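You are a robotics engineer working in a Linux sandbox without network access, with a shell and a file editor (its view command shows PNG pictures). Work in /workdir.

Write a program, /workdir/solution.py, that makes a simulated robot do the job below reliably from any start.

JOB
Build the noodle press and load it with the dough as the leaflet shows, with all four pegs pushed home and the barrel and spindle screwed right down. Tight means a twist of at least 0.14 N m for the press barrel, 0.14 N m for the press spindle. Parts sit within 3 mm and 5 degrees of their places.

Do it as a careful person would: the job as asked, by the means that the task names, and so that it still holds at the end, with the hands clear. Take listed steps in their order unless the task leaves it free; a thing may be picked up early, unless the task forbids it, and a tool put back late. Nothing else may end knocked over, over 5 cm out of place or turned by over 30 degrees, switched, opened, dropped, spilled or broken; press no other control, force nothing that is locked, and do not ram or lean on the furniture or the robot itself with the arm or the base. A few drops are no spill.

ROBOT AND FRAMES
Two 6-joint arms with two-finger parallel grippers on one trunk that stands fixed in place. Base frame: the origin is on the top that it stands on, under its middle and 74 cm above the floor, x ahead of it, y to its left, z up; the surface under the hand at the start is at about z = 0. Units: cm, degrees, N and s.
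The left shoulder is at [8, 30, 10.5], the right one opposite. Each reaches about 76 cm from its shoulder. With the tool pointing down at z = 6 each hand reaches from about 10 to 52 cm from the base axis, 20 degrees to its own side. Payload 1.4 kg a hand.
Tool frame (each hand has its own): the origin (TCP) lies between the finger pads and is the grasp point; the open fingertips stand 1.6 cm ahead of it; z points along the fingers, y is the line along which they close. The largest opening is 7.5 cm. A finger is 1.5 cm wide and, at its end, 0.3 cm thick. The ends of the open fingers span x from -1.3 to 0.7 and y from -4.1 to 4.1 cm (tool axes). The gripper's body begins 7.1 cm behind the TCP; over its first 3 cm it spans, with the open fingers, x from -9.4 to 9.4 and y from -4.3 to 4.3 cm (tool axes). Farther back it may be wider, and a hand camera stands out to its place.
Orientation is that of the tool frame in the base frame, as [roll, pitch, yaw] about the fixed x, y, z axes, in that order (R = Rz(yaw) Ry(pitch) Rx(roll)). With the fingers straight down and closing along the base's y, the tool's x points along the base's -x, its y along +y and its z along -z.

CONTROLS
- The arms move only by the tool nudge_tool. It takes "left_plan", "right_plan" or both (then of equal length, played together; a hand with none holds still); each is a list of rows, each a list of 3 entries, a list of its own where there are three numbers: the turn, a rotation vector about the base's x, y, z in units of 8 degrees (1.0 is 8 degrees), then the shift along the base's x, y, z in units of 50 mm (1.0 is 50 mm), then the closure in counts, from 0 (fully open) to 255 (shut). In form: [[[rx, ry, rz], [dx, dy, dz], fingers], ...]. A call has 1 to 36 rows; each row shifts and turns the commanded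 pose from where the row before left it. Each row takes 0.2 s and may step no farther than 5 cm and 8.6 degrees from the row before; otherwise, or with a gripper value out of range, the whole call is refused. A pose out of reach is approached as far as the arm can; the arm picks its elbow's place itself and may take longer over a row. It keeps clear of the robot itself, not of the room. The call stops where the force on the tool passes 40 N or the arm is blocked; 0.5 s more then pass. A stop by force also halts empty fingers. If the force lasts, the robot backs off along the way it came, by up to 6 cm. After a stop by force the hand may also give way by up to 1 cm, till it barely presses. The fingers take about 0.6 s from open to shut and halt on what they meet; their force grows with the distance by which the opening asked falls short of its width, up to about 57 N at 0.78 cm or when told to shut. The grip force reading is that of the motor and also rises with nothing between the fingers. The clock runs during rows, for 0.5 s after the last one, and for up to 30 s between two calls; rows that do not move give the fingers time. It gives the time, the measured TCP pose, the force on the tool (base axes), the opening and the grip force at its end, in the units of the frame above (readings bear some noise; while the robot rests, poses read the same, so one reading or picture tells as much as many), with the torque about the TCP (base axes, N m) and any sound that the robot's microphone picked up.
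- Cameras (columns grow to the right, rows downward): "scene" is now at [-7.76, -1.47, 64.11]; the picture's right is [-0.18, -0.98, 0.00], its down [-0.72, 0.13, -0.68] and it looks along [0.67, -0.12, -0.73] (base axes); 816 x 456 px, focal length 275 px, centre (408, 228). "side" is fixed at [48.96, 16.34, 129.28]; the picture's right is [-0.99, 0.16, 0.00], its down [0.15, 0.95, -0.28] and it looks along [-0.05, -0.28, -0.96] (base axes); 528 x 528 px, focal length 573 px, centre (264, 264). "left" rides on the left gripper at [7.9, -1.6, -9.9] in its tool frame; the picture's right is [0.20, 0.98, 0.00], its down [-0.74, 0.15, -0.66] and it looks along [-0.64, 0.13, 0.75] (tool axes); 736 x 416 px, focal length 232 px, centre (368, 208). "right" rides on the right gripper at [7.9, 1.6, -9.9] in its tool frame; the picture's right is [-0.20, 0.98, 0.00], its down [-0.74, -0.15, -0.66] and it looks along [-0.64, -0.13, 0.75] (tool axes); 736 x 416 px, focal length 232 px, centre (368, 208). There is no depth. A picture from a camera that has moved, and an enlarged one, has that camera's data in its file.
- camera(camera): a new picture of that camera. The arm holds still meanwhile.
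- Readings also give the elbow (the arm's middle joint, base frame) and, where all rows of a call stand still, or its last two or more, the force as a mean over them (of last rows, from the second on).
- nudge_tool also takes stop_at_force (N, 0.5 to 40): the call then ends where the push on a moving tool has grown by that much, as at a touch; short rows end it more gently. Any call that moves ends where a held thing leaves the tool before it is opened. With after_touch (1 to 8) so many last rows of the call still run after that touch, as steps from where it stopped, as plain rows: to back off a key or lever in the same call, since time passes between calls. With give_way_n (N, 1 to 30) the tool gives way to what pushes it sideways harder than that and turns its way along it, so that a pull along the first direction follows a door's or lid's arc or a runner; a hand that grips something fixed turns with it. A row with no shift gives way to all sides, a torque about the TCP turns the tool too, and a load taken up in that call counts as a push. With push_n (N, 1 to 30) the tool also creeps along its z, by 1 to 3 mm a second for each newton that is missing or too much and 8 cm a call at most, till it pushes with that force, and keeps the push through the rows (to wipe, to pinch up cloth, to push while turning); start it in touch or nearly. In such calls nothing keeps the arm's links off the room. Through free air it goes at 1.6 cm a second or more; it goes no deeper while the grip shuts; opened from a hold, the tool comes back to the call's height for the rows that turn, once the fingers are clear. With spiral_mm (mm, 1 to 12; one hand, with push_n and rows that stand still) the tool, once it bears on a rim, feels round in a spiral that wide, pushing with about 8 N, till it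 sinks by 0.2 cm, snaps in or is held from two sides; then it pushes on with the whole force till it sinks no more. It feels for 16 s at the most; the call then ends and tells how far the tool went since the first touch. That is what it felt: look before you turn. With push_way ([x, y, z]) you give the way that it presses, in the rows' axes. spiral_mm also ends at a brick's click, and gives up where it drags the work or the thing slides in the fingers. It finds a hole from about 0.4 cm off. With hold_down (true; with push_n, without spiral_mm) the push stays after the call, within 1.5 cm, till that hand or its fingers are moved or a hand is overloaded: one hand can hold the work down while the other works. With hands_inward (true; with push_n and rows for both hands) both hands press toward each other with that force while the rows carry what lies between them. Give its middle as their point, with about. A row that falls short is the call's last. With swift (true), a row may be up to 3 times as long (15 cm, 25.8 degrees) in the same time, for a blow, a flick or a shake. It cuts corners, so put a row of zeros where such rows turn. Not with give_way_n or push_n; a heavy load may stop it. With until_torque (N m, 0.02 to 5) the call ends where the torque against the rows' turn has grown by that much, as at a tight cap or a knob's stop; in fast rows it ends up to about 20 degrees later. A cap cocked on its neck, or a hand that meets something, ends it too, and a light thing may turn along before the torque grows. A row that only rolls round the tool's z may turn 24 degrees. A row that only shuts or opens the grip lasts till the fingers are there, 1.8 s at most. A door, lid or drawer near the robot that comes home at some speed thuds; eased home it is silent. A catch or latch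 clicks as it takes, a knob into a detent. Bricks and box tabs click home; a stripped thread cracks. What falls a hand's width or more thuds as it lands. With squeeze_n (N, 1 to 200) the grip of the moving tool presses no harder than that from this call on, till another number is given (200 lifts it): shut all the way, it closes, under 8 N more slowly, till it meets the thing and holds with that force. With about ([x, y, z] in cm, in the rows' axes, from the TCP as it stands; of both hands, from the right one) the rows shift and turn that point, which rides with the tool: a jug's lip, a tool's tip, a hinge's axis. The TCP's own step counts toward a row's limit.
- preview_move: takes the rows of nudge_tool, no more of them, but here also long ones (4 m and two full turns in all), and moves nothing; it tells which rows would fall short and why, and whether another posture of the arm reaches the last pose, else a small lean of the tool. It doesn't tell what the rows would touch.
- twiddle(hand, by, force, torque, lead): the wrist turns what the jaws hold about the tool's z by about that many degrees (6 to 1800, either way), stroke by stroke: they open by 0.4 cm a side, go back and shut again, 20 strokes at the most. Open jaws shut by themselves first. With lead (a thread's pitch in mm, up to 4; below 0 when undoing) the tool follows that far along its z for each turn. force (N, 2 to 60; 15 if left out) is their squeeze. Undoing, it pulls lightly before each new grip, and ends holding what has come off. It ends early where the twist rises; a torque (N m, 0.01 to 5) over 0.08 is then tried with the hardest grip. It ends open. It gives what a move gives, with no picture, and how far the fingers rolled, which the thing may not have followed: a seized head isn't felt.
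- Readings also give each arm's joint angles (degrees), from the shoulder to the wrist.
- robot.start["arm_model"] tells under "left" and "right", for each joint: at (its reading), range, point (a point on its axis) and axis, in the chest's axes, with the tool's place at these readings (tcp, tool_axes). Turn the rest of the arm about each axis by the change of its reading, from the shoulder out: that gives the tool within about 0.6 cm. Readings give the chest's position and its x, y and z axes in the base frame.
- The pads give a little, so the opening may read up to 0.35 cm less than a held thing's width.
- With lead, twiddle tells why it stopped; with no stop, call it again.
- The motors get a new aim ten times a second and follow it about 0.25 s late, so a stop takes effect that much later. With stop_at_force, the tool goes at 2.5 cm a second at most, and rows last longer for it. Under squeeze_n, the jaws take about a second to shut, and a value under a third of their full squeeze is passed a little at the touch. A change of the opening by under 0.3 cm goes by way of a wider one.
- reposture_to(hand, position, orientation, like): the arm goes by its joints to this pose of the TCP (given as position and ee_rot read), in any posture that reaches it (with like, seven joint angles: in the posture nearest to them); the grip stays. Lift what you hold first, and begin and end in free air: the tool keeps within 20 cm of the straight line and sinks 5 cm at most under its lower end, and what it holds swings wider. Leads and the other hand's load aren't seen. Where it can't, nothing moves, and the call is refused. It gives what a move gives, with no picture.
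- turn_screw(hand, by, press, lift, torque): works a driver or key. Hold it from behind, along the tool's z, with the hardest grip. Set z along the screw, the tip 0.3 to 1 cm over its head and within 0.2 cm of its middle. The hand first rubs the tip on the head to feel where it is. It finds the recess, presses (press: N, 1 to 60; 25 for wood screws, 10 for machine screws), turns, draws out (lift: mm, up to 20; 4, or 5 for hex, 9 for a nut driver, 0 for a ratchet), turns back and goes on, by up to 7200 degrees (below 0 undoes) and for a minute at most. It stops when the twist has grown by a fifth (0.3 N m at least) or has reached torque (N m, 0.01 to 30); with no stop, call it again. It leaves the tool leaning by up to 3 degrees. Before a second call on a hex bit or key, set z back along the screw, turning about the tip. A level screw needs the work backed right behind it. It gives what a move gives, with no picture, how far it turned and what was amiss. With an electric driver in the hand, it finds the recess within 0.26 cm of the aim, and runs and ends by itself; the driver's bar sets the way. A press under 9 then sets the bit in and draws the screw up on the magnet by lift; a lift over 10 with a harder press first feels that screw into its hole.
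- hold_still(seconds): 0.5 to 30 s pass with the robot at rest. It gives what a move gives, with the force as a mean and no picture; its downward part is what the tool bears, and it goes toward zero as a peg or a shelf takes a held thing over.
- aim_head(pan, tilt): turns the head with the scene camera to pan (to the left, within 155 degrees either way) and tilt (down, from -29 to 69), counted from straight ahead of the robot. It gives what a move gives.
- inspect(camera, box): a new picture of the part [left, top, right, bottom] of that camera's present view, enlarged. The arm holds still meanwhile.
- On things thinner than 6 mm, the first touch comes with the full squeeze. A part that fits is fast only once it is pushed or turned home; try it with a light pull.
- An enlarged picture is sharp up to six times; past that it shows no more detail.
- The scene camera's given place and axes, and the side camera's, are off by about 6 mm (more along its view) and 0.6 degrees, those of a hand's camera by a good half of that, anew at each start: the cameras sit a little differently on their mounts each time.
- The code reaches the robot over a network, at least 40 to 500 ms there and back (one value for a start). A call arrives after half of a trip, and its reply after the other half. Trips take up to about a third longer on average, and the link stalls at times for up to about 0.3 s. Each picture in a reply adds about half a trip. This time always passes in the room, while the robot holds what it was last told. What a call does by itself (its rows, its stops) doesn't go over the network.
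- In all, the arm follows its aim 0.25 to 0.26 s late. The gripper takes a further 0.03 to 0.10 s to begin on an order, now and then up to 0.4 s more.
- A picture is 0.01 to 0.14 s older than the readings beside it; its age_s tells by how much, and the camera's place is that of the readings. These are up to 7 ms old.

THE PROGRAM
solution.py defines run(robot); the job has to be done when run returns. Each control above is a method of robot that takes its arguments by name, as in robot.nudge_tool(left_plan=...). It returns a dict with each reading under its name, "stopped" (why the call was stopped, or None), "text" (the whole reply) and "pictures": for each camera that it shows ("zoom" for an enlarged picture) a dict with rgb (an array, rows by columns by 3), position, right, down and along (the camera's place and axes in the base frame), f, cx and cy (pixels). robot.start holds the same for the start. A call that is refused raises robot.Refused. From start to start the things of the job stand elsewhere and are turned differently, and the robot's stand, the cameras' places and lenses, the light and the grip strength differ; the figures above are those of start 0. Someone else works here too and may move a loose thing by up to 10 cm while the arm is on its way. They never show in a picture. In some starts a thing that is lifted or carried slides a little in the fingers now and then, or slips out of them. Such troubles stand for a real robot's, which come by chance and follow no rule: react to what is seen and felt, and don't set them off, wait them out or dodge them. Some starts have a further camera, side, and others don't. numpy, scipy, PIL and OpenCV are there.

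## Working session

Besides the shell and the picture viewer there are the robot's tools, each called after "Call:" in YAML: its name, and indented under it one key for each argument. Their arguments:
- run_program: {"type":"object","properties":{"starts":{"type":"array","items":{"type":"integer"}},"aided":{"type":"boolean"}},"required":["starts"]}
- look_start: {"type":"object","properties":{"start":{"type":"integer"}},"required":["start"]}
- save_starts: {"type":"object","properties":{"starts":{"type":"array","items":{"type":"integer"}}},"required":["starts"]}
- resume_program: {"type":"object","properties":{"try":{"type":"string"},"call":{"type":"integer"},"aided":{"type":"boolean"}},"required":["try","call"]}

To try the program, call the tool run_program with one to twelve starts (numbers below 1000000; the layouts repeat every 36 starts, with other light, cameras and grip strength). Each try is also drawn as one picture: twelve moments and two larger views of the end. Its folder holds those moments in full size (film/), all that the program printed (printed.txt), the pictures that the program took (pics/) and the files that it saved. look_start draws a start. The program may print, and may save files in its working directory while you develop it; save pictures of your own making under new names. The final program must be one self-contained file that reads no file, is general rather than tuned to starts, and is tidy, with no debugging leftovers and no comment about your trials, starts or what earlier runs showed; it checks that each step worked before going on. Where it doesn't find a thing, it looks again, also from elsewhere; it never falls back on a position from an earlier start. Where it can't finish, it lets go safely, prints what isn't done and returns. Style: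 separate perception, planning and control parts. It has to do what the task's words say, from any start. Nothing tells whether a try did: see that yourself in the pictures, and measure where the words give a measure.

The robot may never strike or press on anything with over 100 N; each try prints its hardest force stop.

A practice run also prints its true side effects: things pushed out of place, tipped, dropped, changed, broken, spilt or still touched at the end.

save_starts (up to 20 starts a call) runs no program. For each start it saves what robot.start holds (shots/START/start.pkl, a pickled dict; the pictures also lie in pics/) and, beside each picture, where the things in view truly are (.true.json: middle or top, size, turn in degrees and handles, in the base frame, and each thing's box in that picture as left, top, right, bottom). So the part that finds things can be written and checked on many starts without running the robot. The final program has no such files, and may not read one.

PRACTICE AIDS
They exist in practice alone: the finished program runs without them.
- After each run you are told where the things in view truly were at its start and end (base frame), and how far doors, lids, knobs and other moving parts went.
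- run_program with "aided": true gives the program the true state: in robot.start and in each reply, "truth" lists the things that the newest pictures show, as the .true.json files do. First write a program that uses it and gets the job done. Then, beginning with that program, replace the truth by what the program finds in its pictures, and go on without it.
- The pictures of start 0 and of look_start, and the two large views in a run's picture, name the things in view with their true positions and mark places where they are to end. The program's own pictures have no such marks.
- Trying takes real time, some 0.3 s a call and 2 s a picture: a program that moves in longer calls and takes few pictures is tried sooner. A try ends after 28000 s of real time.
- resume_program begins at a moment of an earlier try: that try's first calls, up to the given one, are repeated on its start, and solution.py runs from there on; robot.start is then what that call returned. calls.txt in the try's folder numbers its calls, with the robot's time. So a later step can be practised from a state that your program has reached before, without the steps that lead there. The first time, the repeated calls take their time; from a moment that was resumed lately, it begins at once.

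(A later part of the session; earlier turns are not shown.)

View /workdir/pics/a.png

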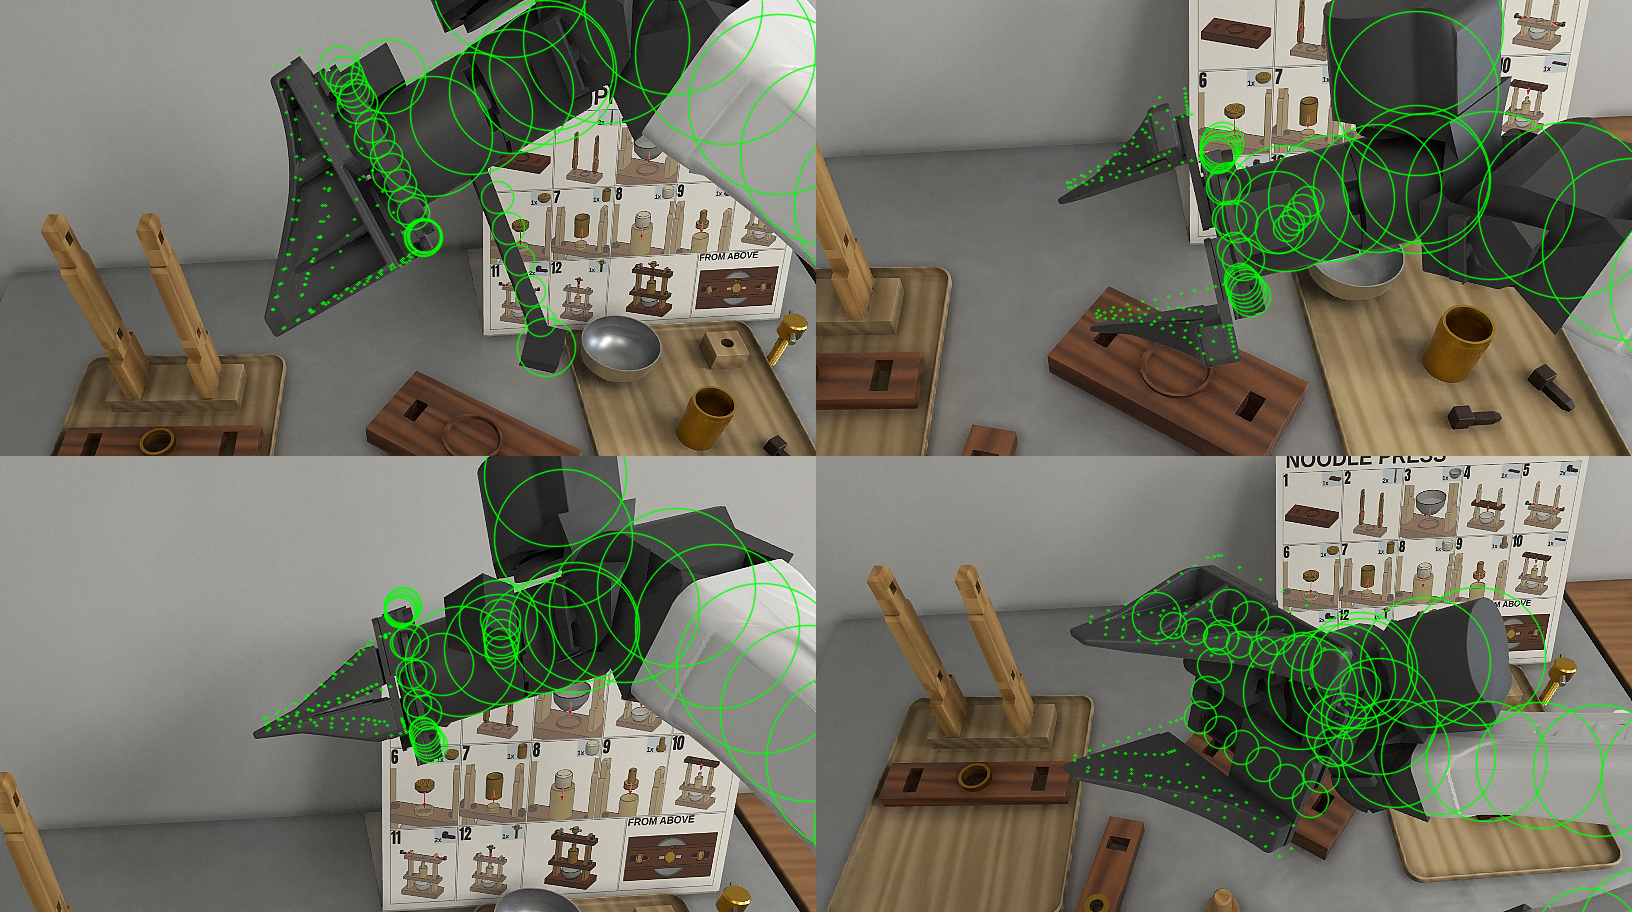

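```bash
cd /workdir && ls -la . src dev && cat src/10_geometry.py src/20_shapes.py
```

```text
.:
total 44
drwxr-xr-x  9 agent agent 4096 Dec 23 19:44 .
drwxr-xr-x 22 root  root  4096 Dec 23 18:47 ..
drwxr-xr-x  2 agent agent 4096 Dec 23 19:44 dev
drwxr-xr-x  2 agent agent 4096 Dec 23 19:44 old
drwxr-xr-x  2 agent agent 4096 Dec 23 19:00 pics
drwxr-xr-x 21 agent agent 4096 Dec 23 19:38 runs
drwxr-xr-x 28 agent agent 4096 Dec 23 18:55 shots
-rw-r--r--  1 agent agent 8006 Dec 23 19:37 solution.py
drwxr-xr-x  2 agent agent 4096 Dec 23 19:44 src
drwxr-xr-x  3 agent agent 4096 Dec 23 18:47 start0

dev:
total 876
drwxr-xr-x 2 agent agent   4096 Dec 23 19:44 .
drwxr-xr-x 9 agent agent   4096 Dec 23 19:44 ..
-rw-r--r-- 1 agent agent 785396 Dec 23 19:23 armdata.pkl
-rw-r--r-- 1 agent agent   1390 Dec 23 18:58 e1.py
-rw-r--r-- 1 agent agent   1578 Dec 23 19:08 e2.py
-rw-r--r-- 1 agent agent   2713 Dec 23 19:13 e3.py
-rw-r--r-- 1 agent agent   1660 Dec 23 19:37 e4.py
-rw-r--r-- 1 agent agent   1160 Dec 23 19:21 f1.py
-rw-r--r-- 1 agent agent   2247 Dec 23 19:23 f2.py
-rw-r--r-- 1 agent agent   2837 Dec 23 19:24 f3.py
-rw-r--r-- 1 agent agent   2968 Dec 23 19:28 f4.py
-rw-r--r-- 1 agent agent   2114 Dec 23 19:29 f5.py
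-rw-r--r-- 1 agent agent   2443 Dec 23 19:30 f6.py
-rw-r--r-- 1 agent agent   3458 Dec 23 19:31 f7.py
-rw-r--r-- 1 agent agent   1735 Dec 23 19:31 f8.py
-rw-r--r-- 1 agent agent   2592 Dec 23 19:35 f9.py
-rw-r--r-- 1 agent agent   2141 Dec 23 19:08 kin.py
-rw-r--r-- 1 agent agent   4644 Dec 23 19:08 lib.py
-rw-r--r-- 1 agent agent   1708 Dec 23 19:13 m1.py
-rw-r--r-- 1 agent agent   1095 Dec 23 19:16 m2.py
-rw-r--r-- 1 agent agent   1022 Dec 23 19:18 m3.py
-rw-r--r-- 1 agent agent   1325 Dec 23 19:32 maps.py
-rwxr-xr-x 1 agent agent    114 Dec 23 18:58 mk.sh
-rw-r--r-- 1 agent agent   1739 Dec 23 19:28 pfit.py
-rw-r--r-- 1 agent agent   1223 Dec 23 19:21 pv.py
-rw-r--r-- 1 agent agent    422 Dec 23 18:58 sheet.py
-rw-r--r-- 1 agent agent   1105 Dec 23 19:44 t1.py

src:
total 56
drwxr-xr-x 2 agent agent  4096 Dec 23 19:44 .
drwxr-xr-x 9 agent agent  4096 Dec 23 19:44 ..
-rw-r--r-- 1 agent agent  4357 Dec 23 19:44 10_geometry.py
-rw-r--r-- 1 agent agent  7112 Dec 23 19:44 20_shapes.py
-rw-r--r-- 1 agent agent  6782 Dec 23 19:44 22_hand.py
-rw-r--r-- 1 agent agent  9611 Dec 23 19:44 25_parts.py
-rw-r--r-- 1 agent agent 11061 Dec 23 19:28 30_fit.py
"""Builds the noodle press of the leaflet and loads it with the dough.

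The file has these parts: geometry, models, perception, planning, control, and the job.
Units are cm, degrees and N; a pose is a 4 x 4 matrix in the robot's base frame.
"""
import itertools
from collections import namedtuple

import cv2
import numpy as np
from scipy.spatial import ConvexHull
from scipy.spatial.transform import Rotation

# ======================================================================
# Geometry
# ======================================================================

RAD = np.pi / 180
UP = np.array([0.0, 0.0, 1.0])
ORIGIN = np.eye(4)


def _turn_about(axis, degrees):
    i, j = (axis + 1) % 3, (axis + 2) % 3
    angle = np.asarray(degrees, float) * RAD
    T = np.zeros(angle.shape + (4, 4))
    T[..., axis, axis] = T[..., 3, 3] = 1
    T[..., i, i] = T[..., j, j] = np.cos(angle)
    T[..., j, i] = np.sin(angle)
    T[..., i, j] = -T[..., j, i]
    return T


def rot_x(degrees):
    return _turn_about(0, degrees)


def rot_y(degrees):
    return _turn_about(1, degrees)


def rot_z(degrees):
    return _turn_about(2, degrees)


def shift(x, y=None, z=None):
    """The pose that only shifts: by three numbers, a vector, or an array of vectors."""
    vector = np.asarray(x if y is None else (x, y, z), float)
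    T = np.tile(ORIGIN, vector.shape[:-1] + (1, 1))
    T[..., :3, 3] = vector
    return T


def inverse(T):
    out = np.zeros_like(T)
    out[..., :3, :3] = T[..., :3, :3].swapaxes(-1, -2)
    out[..., :3, 3:] = -out[..., :3, :3] @ T[..., :3, 3:]
    out[..., 3, 3] = 1
    return out


def apply(T, points):
    """Points carried by a pose, or by each of many poses."""
    turned = np.asarray(points, float) @ T[..., :3, :3].swapaxes(-1, -2)
    return turned + (T[:3, 3] if T.ndim == 2 else T[..., None, :3, 3])


def unit(v):
    v = np.asarray(v, float)
    return v / np.maximum(np.linalg.norm(v, axis=-1, keepdims=True), 1e-9)


def length(v):
    return float(np.linalg.norm(v))


def wrap(degrees, period=360.0):
    return (degrees + period / 2) % period - period / 2


def azimuth(v):
    return float(np.arctan2(v[1], v[0]) / RAD)


def yaw_of(T):
    return azimuth(T[:3, 0])


def angle_between(a, b):
    return float(np.arccos(np.clip(unit(a) @ unit(b), -1, 1)) / RAD)


def tilt_of(T):
    return angle_between(T[:3, 2], UP)


def level(T):
    """The pose with the same origin and heading, standing upright."""
    return shift(T[:3, 3]) @ rot_z(yaw_of(T))


def moved(T, step):
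    """T turned about its origin by step[:3] (radians) and shifted by step[3:]; either may be many."""
    step = np.asarray(step, float)
    turn = Rotation.from_rotvec(step[..., :3].copy()).as_matrix() @ T[..., :3, :3]
    out = shift(T[..., :3, 3] + step[..., 3:])
    out[..., :3, :3] = turn
    return out


def step_between(A, B):
    """The step that moves pose A to pose B."""
    turn = Rotation.from_matrix(B[..., :3, :3] @ A[..., :3, :3].swapaxes(-1, -2)).as_rotvec()
    return np.concatenate([turn, B[..., :3, 3] - A[..., :3, 3]], -1)


def distance_between(A, B):
    """How far two poses lie apart: cm and degrees."""
    step = step_between(A, B)
    return length(step[3:]), length(step[:3]) / RAD


def straight(A, B, spacing=1.0):
    """Poses on the straight way from A to B, without A; three degrees count as one cm."""
    move, turn = distance_between(A, B)
    count = int(max(move, turn / 3) / spacing) + 1
    return moved(A, np.outer(np.arange(1, count + 1) / count, step_between(A, B)))


def turned_about(point, axis, degrees):
    """The motion, or motions, that turn the world about an axis through a point."""
    turn = np.multiply.outer(np.asarray(degrees, float) * RAD, np.r_[unit(axis), 0, 0, 0])
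    return moved(shift(point), turn) @ shift(-np.asarray(point, float))


def spread(turn, move):
    """Covariance of a step from standard deviations in degrees and cm."""
    return np.diag(np.r_[np.broadcast_to(turn, 3) * RAD, np.broadcast_to(move, 3)] ** 2)


def along(corners, spacing):
    """Points on a chain of straight lines, no farther apart than spacing."""
    corners = np.asarray(corners, float)
    pieces = [np.linspace(a, b, int(length((b - a)[:3]) / spacing) + 1, endpoint=False)
              for a, b in zip(corners, corners[1:])]
    return np.concatenate(pieces + [corners[-1:]])


# ======================================================================
# Models: shapes
# ======================================================================

def rectangle(hx, hy, z, x=0.0, y=0.0):
    return np.array([[x - hx, y - hy, z], [x + hx, y - hy, z], [x + hx, y + hy, z], [x - hx, y + hy, z]])


class Shape:
    """A rigid thing: convex solids, and the edges that a camera sees on it."""

    def __init__(self, spacing=0.3):
        self.spacing = spacing
        self.corners = []          # vertices of each convex solid
        self.planes = []           # its faces as rows (normal, offset)
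        self.points = np.zeros((0, 3))
        self.tangents = np.zeros((0, 3))
        self.weights = np.zeros(0)
        self.cones = []            # (frame, r0, z0, r1, z1): their outlines depend on the view

    def solid(self, corners):
        corners = np.asarray(corners, float)
        self.corners.append(corners)
        self.planes.append(np.unique(np.round(ConvexHull(corners).equations, 5), axis=0))
        return self

    def block(self, low, high):
        return self.solid(list(itertools.product(*zip(low, high))))

    def _stack(self, rims, heights):
        """One solid for each run of rims between two steps."""
        cuts = [0] + [k + 1 for k in range(len(rims) - 1) if heights[k + 1] == heights[k]] + [len(rims)]
        for a, b in zip(cuts, cuts[1:]):
            self.solid(np.concatenate(rims[a:b]))

    def mark(self, points, tangents, weight):
        points = np.asarray(points, float)
        self.points = np.r_[self.points, points]
        self.tangents = np.r_[self.tangents, np.broadcast_to(tangents, points.shape)]
        self.weights = np.r_[self.weights, np.full(len(points), weight)]

    def line(self, a, b, weight=1.0):
        a, b = np.asarray(a, float), np.asarray(b, float)
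        if length(b - a) > 0.2:
            count = int(np.ceil(np.clip(length(b - a) / self.spacing, 1, 30)))
            self.mark(a + np.outer((np.arange(count) + 0.5) / count, b - a), unit(b - a), weight)

    def loop(self, corners, weight=1.0):
        for a, b in zip(corners, np.roll(corners, -1, axis=0)):
            self.line(a, b, weight)

    def ring(self, radius, z, weight=1.0, frame=ORIGIN):
        count = int(np.clip(2 * np.pi * radius / self.spacing, 16, 80))
        angle = np.arange(count) * 2 * np.pi / count
        c, s = np.cos(angle), np.sin(angle)
        self.mark(apply(frame, np.c_[radius * c, radius * s, np.full(count, z)]),
                  np.c_[-s, c, 0 * c] @ frame[:3, :3].T, weight)

    def loft(self, sections, frame=ORIGIN, weight=1.0):
        """A square bar from sections (z, half width along x, half width along y)."""
        rims = [apply(frame, rectangle(hx, hy, z)) for z, hx, hy in sections]
        for k, rim in enumerate(rims):
            near = [sections[n] for n in (k - 1, k + 1) if 0 <= n < len(sections)]
            for side in range(4):
                across = 2 if side % 2 == 0 else 1
                flush = len(near) == 2 and all(n[across] == sections[k][across] for n in near)
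                if not flush:
                    self.line(rim[side], rim[(side + 1) % 4], weight * (1.0 if len(near) == 1 else 0.4))
        for lower, upper in zip(rims, rims[1:]):
            for a, b in zip(lower, upper):
                self.line(a, b, weight)
        self._stack(rims, [section[0] for section in sections])
        return self

    def lathe(self, profile, frame=ORIGIN):
        """A turned body from profile points (radius, z, weight of the ring there)."""
        circle = rot_z(np.arange(16) * 22.5)[:, :3, 0]
        for radius, z, weight in profile:
            if weight:
                self.ring(radius, z, weight, frame)
        for (r0, z0, _), (r1, z1, _) in zip(profile, profile[1:]):
            if z1 - z0 > 0.35:
                self.cones.append((frame, r0, z0, r1, z1))
        self._stack([apply(frame, circle * r + UP * z) for r, z, _ in profile], [p[1] for p in profile])
        return self

    def edges(self, eye):
        """Points, tangents and weights of the edges and outlines for an eye in the shape's frame."""
        points, tangents, weights = [self.points], [self.tangents], [self.weights]
        for frame, r0, z0, r1, z1 in self.cones:
            e = apply(inverse(frame), eye)
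            cosine = (r0 + (r1 - r0) / (z1 - z0) * (e[2] - z0)) / max(length(e[:2]), 1e-6)
            if abs(cosine) < 0.98:
                count = int(np.ceil(np.hypot(z1 - z0, r1 - r0) / self.spacing))
                for side in (-1, 1):
                    angle = np.arctan2(e[1], e[0]) + side * np.arccos(cosine)
                    out = np.array([np.cos(angle), np.sin(angle), 0])
                    a, b = apply(frame, [out * r0 + UP * z0, out * r1 + UP * z1])
                    points.append(a + np.outer((np.arange(count) + 0.5) / count, b - a))
                    tangents.append(np.tile(unit(b - a), (count, 1)))
                    weights.append(np.ones(count))
        return np.concatenate(points), np.concatenate(tangents), np.concatenate(weights)

    def hides(self, eye, points, grow=-0.02):
        """Which points lie behind the shape for this eye; all in the shape's frame."""
        hidden = np.zeros(len(points), bool)
        for planes in self.planes:
            start = planes[:, :3] @ eye + planes[:, 3] - grow
            rate = (points - eye) @ planes[:, :3].T
            with np.errstate(divide='ignore', invalid='ignore'):
                cross = -start / rate
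            enter = np.where(rate < 0, cross, 0).max(1)
            leave = np.where(rate >= 0, cross, 1).min(1)
            hidden |= np.maximum(enter, 0) < np.minimum(leave, 1)
        return hidden

    def distance(self, points):
        """How far points lie outside the shape, at least."""
        return np.min([(points @ planes[:, :3].T + planes[:, 3]).max(-1) for planes in self.planes], 0)

    def vertices(self):
        return np.concatenate(self.corners)

    def middle(self):
        vertices = self.vertices()
        return (vertices.min(0) + vertices.max(0)) / 2

    def skin(self, spacing):
        """Evenly spread points on the edges and faces, to test the shape against others."""
        pool = [self.vertices(), self.points, self.core(400, 1.0)]
        kept = []
        for point in np.concatenate(pool):
            if not kept or np.linalg.norm(np.array(kept) - point, axis=1).min() > spacing:
                kept.append(point)
        return np.array(kept)

    def core(self, count, size=0.75):
        """Points inside the solids, each shrunk to this size."""
        random = np.random.default_rng(0)
        areas = np.array([ConvexHull(corners).area for corners in self.corners])
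        points = []
        for corners, share in zip(self.corners, areas / areas.sum()):
            a, b = corners[random.integers(len(corners), size=(2, int(count * share) + 1))]
            mixed = a + (b - a) * random.random((len(a), 1))
            points.append(corners.mean(0) + size * (mixed - corners.mean(0)))
        return np.concatenate(points)
```

```bash
cd /workdir && cat src/22_hand.py src/25_parts.py
```

```text
# ======================================================================
# Models: the hand and the arm
# ======================================================================

OPEN = 7.5
FINGER_FRONT = [(0.65, 1.55, 0.3), (0.6, -1.2, 0.8), (0.6, -5.2, 2.45), (0.6, -6.2, 2.5)]    # x, z, thickness
FINGER_BACK = [(-0.45, 1.55, 0.3), (-1.4, 0.5, 0.4), (-3.0, -1.25, 0.7), (-6.0, -3.6, 1.6), (-9.4, -4.8, 2.4)]


def finger_outline():
    """The edges of the open fingers that their own camera sees against the background."""
    shape = Shape(0.17)
    for side in (-1, 1):
        for chain in ([(0.594, 0.405, 1.0), (0.623, 0.785, -1.216), (0.597, 2.461, -5.2)],
                      [(-1.4, 0.009, 0.515), (-3.0, 0.106, -1.253), (-5.0, 0.252, -3.5)]):
            points = (np.array(chain) + [0, OPEN / 2, 0]) * [1, side, 1]
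                shape.line(a, b)
        shape.mark([[0.703, side * (OPEN / 2 + 0.214), 1.39]], [0, 1, 0], 4.0)
    shape.corners.append(shape.points)
    return shape


def hand_shape(opening):
    """The hand's bulk, as far as it hides things from cameras."""
    shape = Shape().block((-9.5, -4.4, -8.2), (0.8, 4.4, -6.2)).block((-7.6, -3.2, -20), (-1.2, 3.2, -8.2))
    for side in (-1, 1):
        for outline in (FINGER_FRONT[:2] + FINGER_BACK[:3], FINGER_FRONT[1:] + FINGER_BACK[2:]):
            shape.solid([(x, side * (opening / 2 + t * k), z) for x, z, t in outline for k in (0, 1)])
    return shape


def _finger_balls():
    """Balls (x, y, z, radius) on the edges of the finger on the side of +y, with the hand shut."""
    chains = [along([(x, k * t, z) for x, z, t in edge], spacing)
              for edge, spacing in ((FINGER_FRONT, 1.0), (FINGER_BACK, 1.1)) for k in (0, 1)]
    chains.append(along([(0.6, 2.5, -6), (-9.4, 2.5, -6)], 1.5))
    chains.append(along([(-1.0, 0.75, -1.0), (-3.0, 1.7, -3.6), (-5.0, 2.3, -5.0)], 1.3))
    points = np.concatenate(chains)
    return np.c_[points, np.zeros(len(points))]


FINGER_BALLS = _finger_balls()
PALM_BALLS = np.concatenate([
    along([(0, -3.6, -7.2, 1), (0, 3.6, -7.2, 1), (-8.7, 3.6, -7.2, 1), (-8.7, -3.6, -7.2, 1),
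           (-1.5, -3.6, -7.2, 1)], 2),
    along([(-4.4, 0, -10, 3.3), (-4.4, 0, -17, 3.3)], 2.5), [(-8, 0, -9.2, 2)]])
LINK_BALLS = {      # by the joint that carries them
    1: along([(0, 0, 8, 4.3), (-1, 0, 26.4, 5.2)], 5),
    2: along([(-5, 0, 1, 4.8), (-6, 0, 12, 3.9), (-6, 0, 24.5, 3.9)], 4),
    3: np.array([(0, 0, 3.5, 4.0), (0, 0, 7.4, 3.8), (-4.5, 0, 7.4, 3.9), (-7.5, 0, 7.4, 3.9)])}


def camera_balls(place):
    """Balls round a hand camera at this place in the tool frame, and round its stalk."""
    centre = np.asarray(place) + [0.7, 0, -0.8]
    return np.r_[along([(0, 0, -11.8, 0.9), np.r_[centre + [-1.5, 0, -0.3], 0.9]], 2), [np.r_[centre, 1.7]]]


class Linkage:
    """One arm's six joints, as its motors read them."""
    LOW = np.array([-148.0, -88, 2, -88, 2, -118])
    HIGH = np.array([173.0, 118, 175, 88, 178, 118])
    UPPER_ARM, FOREARM, WRIST = 26.4, np.array([-6, 0, 24.5]), 7.4
    TOOL = np.array([4.4, 0, 16.62])
    CROOK = np.arctan2(6, 24.5) / RAD

    def __init__(self, side):
        self.sign = 1 if side == 'left' else -1
        self.foot = np.array([6, 30 * self.sign, 10.5])

    def frames(self, q):
        """The frame behind each joint, and the tool's, for one posture or many."""
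        q, s = np.asarray(q, float), self.sign
        frames = [shift(self.foot) @ rot_z(-s * q[..., 0])]
        for link in (shift(2, 0, 0) @ rot_y(q[..., 1]), shift(0, 0, self.UPPER_ARM) @ rot_y(q[..., 2]),
                     shift(self.FOREARM) @ rot_y(q[..., 3]), shift(0, 0, self.WRIST) @ rot_x(s * (90 - q[..., 4])),
                     rot_z(-s * q[..., 5]), shift(self.TOOL)):
            frames.append(frames[-1] @ link)
        return frames

    def tool(self, q):
        return self.frames(q)[-1]

    def axes(self, q):
        """Direction and a point of each joint's axis, and the tool's pose."""
        frames = self.frames(q)
        picks = zip(frames, (2, 1, 1, 1, 0, 2), (-self.sign, 1, 1, 1, -self.sign, -self.sign))
        directions = np.stack([sign * frame[..., :3, column] for frame, column, sign in picks], -2)
        return directions, np.stack([frame[..., :3, 3] for frame in frames[:6]], -2), frames[6]

    def solve(self, T):
        """Joint angles for tool poses; not numbers where the arm is too short."""
        wrist = T[..., :3, 3] - T[..., :3, :3] @ self.TOOL - self.foot
        heading = np.arctan2(wrist[..., 1], wrist[..., 0]) / RAD
        M = rot_z(-heading) @ T
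        swing = np.arcsin(np.clip(-M[..., 1, 2], -1, 1)) / RAD
        pitch = (np.arctan2(M[..., 0, 2], M[..., 2, 2]) / RAD + 60) % 360 - 60
        N = rot_x(-swing) @ rot_y(-pitch) @ M
        roll = np.arctan2(N[..., 1, 0], N[..., 0, 0]) / RAD
        out = np.hypot(wrist[..., 0], wrist[..., 1]) - 2 - self.WRIST * np.sin(pitch * RAD)
        up = wrist[..., 2] - self.WRIST * np.cos(pitch * RAD)
        a, b = self.UPPER_ARM, length(self.FOREARM)
        with np.errstate(invalid='ignore'):
            bend = np.arccos((out ** 2 + up ** 2 - a * a - b * b) / (2 * a * b))
        shoulder = (np.arctan2(out, up) - np.arctan2(b * np.sin(bend), a + b * np.cos(bend))) / RAD
        elbow = bend / RAD + self.CROOK
        return np.stack([-self.sign * heading, shoulder, elbow, pitch - shoulder - elbow,
                         90 - self.sign * swing, -self.sign * roll], -1)

    def margin(self, q):
        """Degrees left to the nearest limit or singular posture."""
        lean = np.cumsum(q[..., 1:4], -1) * RAD
        out = (2 + self.UPPER_ARM * np.sin(lean[..., 0]) + self.WRIST * np.sin(lean[..., 2])
               + length(self.FOREARM) * np.sin(lean[..., 1] - self.CROOK * RAD))
        free = np.minimum(q - self.LOW, self.HIGH - q).min(-1)
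        free = np.min([free, q[..., 2] - self.CROOK - 10, 2 * (out - 9), 84 - abs(q[..., 4] - 90)], 0)
        return np.nan_to_num(free, nan=-99.0)

    def gravity(self, q, load):
        """About the torque (N m) of the arm's weight and of a load (N) at each joint."""
        directions, points, tool = self.axes(q)
        tip = tool[..., :3, 3]
        weights = [(1, points[..., 1:3, :].mean(-2), 12.8), (2, points[..., 2:4, :].mean(-2), 9.8),
                   (3, points[..., 3:5, :].mean(-2), 4.4), (4, points[..., 4, :], 3.9),
                   (5, tip - 9 * tool[..., :3, 2], 6.4), (5, tip, load)]
        torque = np.zeros(points.shape[:-1])
        for joint, centre, weight in weights:
            lever = np.cross(centre[..., None, :] - points, -UP * weight) / 100
            torque[..., :joint + 1] += np.sum(lever * directions, -1)[..., :joint + 1]
        return torque


# ======================================================================
# Models: the parts of the press, where they go, and what else is on the table
# ======================================================================

Grip = namedtuple('Grip', 'pose width cost')


def hand_at(point, heading, tilt, pad=(0.1, 0.9)):
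    """The tool, leaning toward heading by tilt and closing level, with this spot (x, z) of its pads at point."""
    return shift(point) @ rot_z(heading) @ rot_y(180 - tilt) @ shift(-pad[0], 0, -pad[1])


def tips_at(x, floor, heading, tilt):
    """Like hand_at, above the point (x, 0), with the fingertips reaching down to floor."""
    T = hand_at((x, 0, 0), heading, tilt)
    lowest = apply(T, [(x, 0, z) for x, z, _ in (FINGER_FRONT[0], FINGER_BACK[0])])[:, 2].min()
    return shift(0, 0, floor - lowest) @ T


class Kind:
    """A sort of thing. period is its symmetry about z in degrees, 0 if it is round."""

    def __init__(self, name, shape, colour, period, grips=(), lying=(), weight=0.0, squeeze=200.0):
        self.name, self.shape, self.colour, self.period = name, shape, colour, period
        self.weight, self.squeeze = weight, squeeze
        self.grips = list(grips)
        self.turns = rot_z(np.arange(0, 360, period or 15))
        self.rests = [ORIGIN] + [self.laid(turn) for turn in lying]
        self.skin = shape.skin(max(0.9, np.ptp(shape.vertices(), axis=0).max() / 14))
        self.core = shape.core(30)

    def laid(self, turn):
        """The thing turned so, with its lowest point on a surface and its middle over the origin."""
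        middle = apply(turn, self.shape.middle())
        return shift(-middle[0], -middle[1], -apply(turn, self.shape.vertices())[:, 2].min()) @ turn


POST_X = 8.0
BASE_TOP, TENON = 2.7, 2.0
BED_Z, BEAM_Z, POST_TOP = 8.8, 21.4, 26.0
BED_TOP, BEAM_TOP = BED_Z + 1.7, BEAM_Z + 2.0
COLLAR_TOP = BED_Z + 2.57
DIE_Z = COLLAR_TOP - 0.54
DOUGH_Z = DIE_Z + 1.5
PLUNGER_Z = DOUGH_Z + 2.8
BARREL_TOP = BED_TOP + 6.2


def board(half_width, height, slot):
    shape = Shape(0.5).loft([(0, 11.5, half_width), (height, 11.5, half_width)])
    for side in (-1, 1):
        shape.loop(rectangle(0.86, slot, height, side * POST_X), 1.6)
    shape.spacing = 0.3
    return shape


def make_base():
    shape = board(5.5, BASE_TOP, 1.56).lathe([(3.5, BASE_TOP, 0.2), (3.5, 3.2, 0.25)])
    grips = [Grip(tips_at(0, BASE_TOP + 0.05, heading, tilt), 7.0, tilt / 60)
             for heading in range(0, 180, 15) for tilt in (0, 15, 30, 42)]
    return Kind('base', shape, 'red wood', 180, grips, weight=4.5)


def make_post():
    shape = Shape(0.4).loft([(0, 0.5, 1.2), (0.4, 0.8, 1.5), (TENON, 0.8, 1.5), (TENON, 0.8, 2.79), (8.1, 0.8, 2.79),
                             (8.1, 0.8, 1.8), (20.2, 0.8, 1.8), (20.7, 0.8, 1.5), (20.7, 0.8, 1.2), (24.8, 0.8, 1.2),
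                             (25.3, 0.5, 0.9)])
    for x, z in itertools.product((-0.8, 0.8), (9.86, 22.68)):
        shape.loop([(x, -0.54, z), (x, 0.54, z), (x, 0.54, z + 1.1), (x, -0.54, z + 1.1)], 1.6)
    grips = [Grip(hand_at((0, 0, z), 90, tilt, (0, -0.3)), 1.6, abs(tilt - 60) / 60 + abs(z - 12.5) / 10)
             for z in (12.5, 16) for tilt in (50, 62, 75, 90)]
    grips += [Grip(hand_at((0, 0, 12.5), 0, tilt, (0.2, 1.1)), 3.6, 2 + abs(tilt - 75) / 60)
              for tilt in (55, 70, 90, 110)]
    return Kind('post', shape, 'pale wood', 180, grips, [rot_y(90)], weight=1.0)


def make_bowl():
    shape = Shape(0.35).lathe([(2.95, 0, 1), (4.73, 2.24, 0.15), (5.0, 4.4, 1.6)])
    wall = shift(4.8, 0, 3.6) @ rot_y(7) @ shift(0, 0, -3.6)
    grips = [Grip(wall @ tips_at(0, 2.8, heading, tilt), 0.3, abs(tilt) / 40)
             for heading in (-90, 90) for tilt in (0, 15, 30, 42)]
    return Kind('bowl', shape, 'steel', 0, grips, weight=0.8, squeeze=30)


def make_bed():
    shape = board(2.8, 1.7, 1.88).lathe([(1.95, 1.7, 0.8), (1.95, 2.57, 1.5)])
    shape.ring(1.6, 2.57, 1.5)
    grips = [Grip(tips_at(0, 1.78, heading, tilt), 3.9, abs(heading - 90) / 90)
             for heading in range(0, 180, 15) for tilt in (0, 20, 35, 41, 47)]
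    return Kind('bed', shape, 'red wood', 180, grips, weight=1.5)


def make_beam():
    shape = board(2.1, 2.0, 1.27)
    shape.ring(1.4, 2.0, 1.5)
    shape.ring(0.75, 2.0, 1.5)
    grips = [Grip(tips_at(x, 0.35, 0, tilt), 4.2, abs(x) / 3)
             for x in (0, -2.5) for tilt in (-15, 0, 20, 35, 41, 46)]
    return Kind('beam', shape, 'red wood', 180, grips, [rot_x(90)], weight=1.4)


def make_peg():
    shape = Shape(0.2).loft([(0.03, 0.77, 0.77), (1.77, 0.77, 0.77)], shift(-1.6, 0, 0), 0.25)
    shape.loft([(-0.83, 0.46, 0.47), (1.7, 0.46, 0.47), (2.4, 0.26, 0.26)], shift(0, 0, 0.46) @ rot_y(90), 0.25)
    grips = [Grip(tips_at(-1.7, 0.25, 0, tilt), 1.6, 0) for tilt in (-15, 0, 20, 35, 41, 46)]
    grips += [Grip(tips_at(-1.6, 0.25, 180, tilt), 1.6, 0.3) for tilt in (-15, 0, 20, 35)]
    return Kind('peg', shape, 'dark wood', 360, grips, [rot_x(90), rot_x(-90), rot_x(180)], weight=0.1)


def make_die():
    shape = Shape(0.2).lathe([(1.38, 0, 0.4), (1.57, 0.2, 0.4), (1.57, 0.54, 0), (1.95, 0.54, 1), (1.95, 1.35, 0.4),
                              (1.8, 1.5, 0.6)])
    grips = [Grip(tips_at(0, 0.65, 0, tilt), 3.9, abs(tilt - 15) / 40) for tilt in (0, 15, 30, 42)]
    return Kind('die', shape, 'brass', 0, grips, [rot_y(180)], weight=1.0, squeeze=30)


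def make_barrel():
    shape = Shape(0.25).lathe([(2.4, 0, 1), (2.4, 6.2, 1)])
    shape.ring(2.15, 6.2, 1.5)
    grips = [Grip(tips_at(0, 3.4, 0, tilt), 4.8, abs(tilt - 35) / 40) for tilt in (0, 20, 35, 45, 55)]
    return Kind('barrel', shape, 'brass', 0, grips, [rot_y(90), rot_y(180)], weight=2.4, squeeze=30)


def make_dough():
    shape = Shape(0.2).lathe([(1.49, 0, 0.3), (1.8, 0.3, 0.6), (1.8, 2.5, 0.6), (1.49, 2.8, 0.6)])
    grips = [Grip(tips_at(0, 1.3, 0, tilt), 3.6, abs(tilt - 25) / 40) for tilt in (0, 20, 32, 45)]
    return Kind('dough', shape, 'white', 0, grips, [rot_y(90)], weight=0.3, squeeze=3.5)


def make_plunger():
    shape = Shape(0.2).lathe([(1.72, 0, 0.3), (1.9, 0.18, 0.6), (1.9, 1.4, 1), (1.0, 1.4, 0.4), (1.0, 4.6, 0.4),
                              (0.8, 4.8, 0.4)])
    grips = [Grip(tips_at(0, 2.6, 0, tilt), 2.0, abs(tilt - 25) / 40) for tilt in (0, 20, 32, 45, 55)]
    return Kind('plunger', shape, 'pale wood', 0, grips, [rot_y(105), rot_y(180)], weight=0.2, squeeze=25)


def make_spindle():
    shape = Shape(0.25).lathe([(0.65, 0, 1), (0.65, 5.5, 0), (1.5, 5.5, 1), (1.5, 7.5, 0.5), (1.3, 7.7, 0.6)])
    for side in (-1, 1):
        shape.lathe([(0.4, 1.45, 0.4), (0.4, 3.0, 1)], shift(0, 0, 6.6) @ rot_y(90 * side))
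    grips = [Grip(tips_at(0, 5.6, heading, tilt), 3.0, abs(heading) / 40)
             for heading in (-20, 0, 20) for tilt in (0, 20, 38, 46, 54)]
    grips += [Grip(hand_at((0, 0, 3.0), 90, tilt), 1.3, 2) for tilt in (70, 85, 100)]
    return Kind('spindle', shape, 'brass', 180, grips, [rot_x(90)], weight=2.0)


TRAY_FLOOR, TRAY_RIM = 0.5, 1.2


def make_tray(name):
    """A tray with its block; the leaflet stands behind the one for the fittings."""
    shape = Shape(1.0).block((-13, -17, 0), (13, 17, TRAY_FLOOR))
    for side in (-1, 1):
        shape.block((12.3 * side, -17, 0), (13 * side, 17, TRAY_RIM))
        shape.block((-13, 16.3 * side, 0), (13, 17 * side, TRAY_RIM))
        shape.line((13 * side, -15, TRAY_RIM), (13 * side, 15, TRAY_RIM))
        shape.line((-11, 17 * side, TRAY_RIM), (11, 17 * side, TRAY_RIM))
    shape.spacing = 0.6
    if name == 'frame tray':
        shape.loft([(TRAY_FLOOR, 8, 3), (2.6, 8, 3)], shift(0, 11, 0), 0.5)
    else:
        shape.loft([(TRAY_FLOOR, 2.2, 2.2), (3.1, 2.2, 2.2)], shift(7.5, 10.7, 0), 0.5)
    return Kind(name, shape, 'tray wood', 360)


BASE, POST, BOWL, BED, BEAM, PEG = make_base(), make_post(), make_bowl(), make_bed(), make_beam(), make_peg()
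DIE, BARREL, DOUGH, PLUNGER, SPINDLE = make_die(), make_barrel(), make_dough(), make_plunger(), make_spindle()
FRAME_TRAY, FITTINGS_TRAY = make_tray('frame tray'), make_tray('fittings tray')
KIT = {BASE: 1, BED: 1, BEAM: 1, POST: 2, BOWL: 1, BARREL: 1, DIE: 1, SPINDLE: 1, DOUGH: 1, PLUNGER: 1, PEG: 4}

# A seat is a part's place in the base's frame; the part comes from the direction entry,
# meets the press when it is travel cm away, and stays in the hand till it is drop cm away.
Seat = namedtuple('Seat', 'name kind pose entry travel drop')


def seat_from_above(name, kind, x, z, meets, drop=0.0):
    return Seat(name, kind, shift(x, 0, z), UP, meets - z, drop)


def peg_seat(name, side, z, drop):
    pose = shift(side * POST_X, 0, z) @ rot_z(90 + 90 * side)
    return Seat(name, PEG, pose, np.array([side, 0.0, 0.0]), 3.2, drop)


LEAFLET_ORDER = [
    seat_from_above('first post', POST, -POST_X, BASE_TOP - TENON, BASE_TOP),
    seat_from_above('second post', POST, POST_X, BASE_TOP - TENON, BASE_TOP),
    seat_from_above('bowl', BOWL, 0, BASE_TOP, BASE_TOP + 0.5),
    seat_from_above('bed', BED, 0, BED_Z, POST_TOP),
    peg_seat('first lower peg', -1, BED_TOP, 2.3),
    peg_seat('second lower peg', 1, BED_TOP, 2.3),
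    seat_from_above('die', DIE, 0, DIE_Z, COLLAR_TOP),
    seat_from_above('barrel', BARREL, 0, BED_TOP, DOUGH_Z),
    seat_from_above('dough', DOUGH, 0, DOUGH_Z, BARREL_TOP, BARREL_TOP - DOUGH_Z - 1.1),
    seat_from_above('plunger', PLUNGER, 0, PLUNGER_Z, BARREL_TOP),
    seat_from_above('beam', BEAM, 0, BEAM_Z, POST_TOP),
    peg_seat('first upper peg', -1, BEAM_TOP, 1.0),
    peg_seat('second upper peg', 1, BEAM_TOP, 1.0),
    seat_from_above('spindle', SPINDLE, 0, PLUNGER_Z + 4.8, BEAM_TOP, 2.5)]
```

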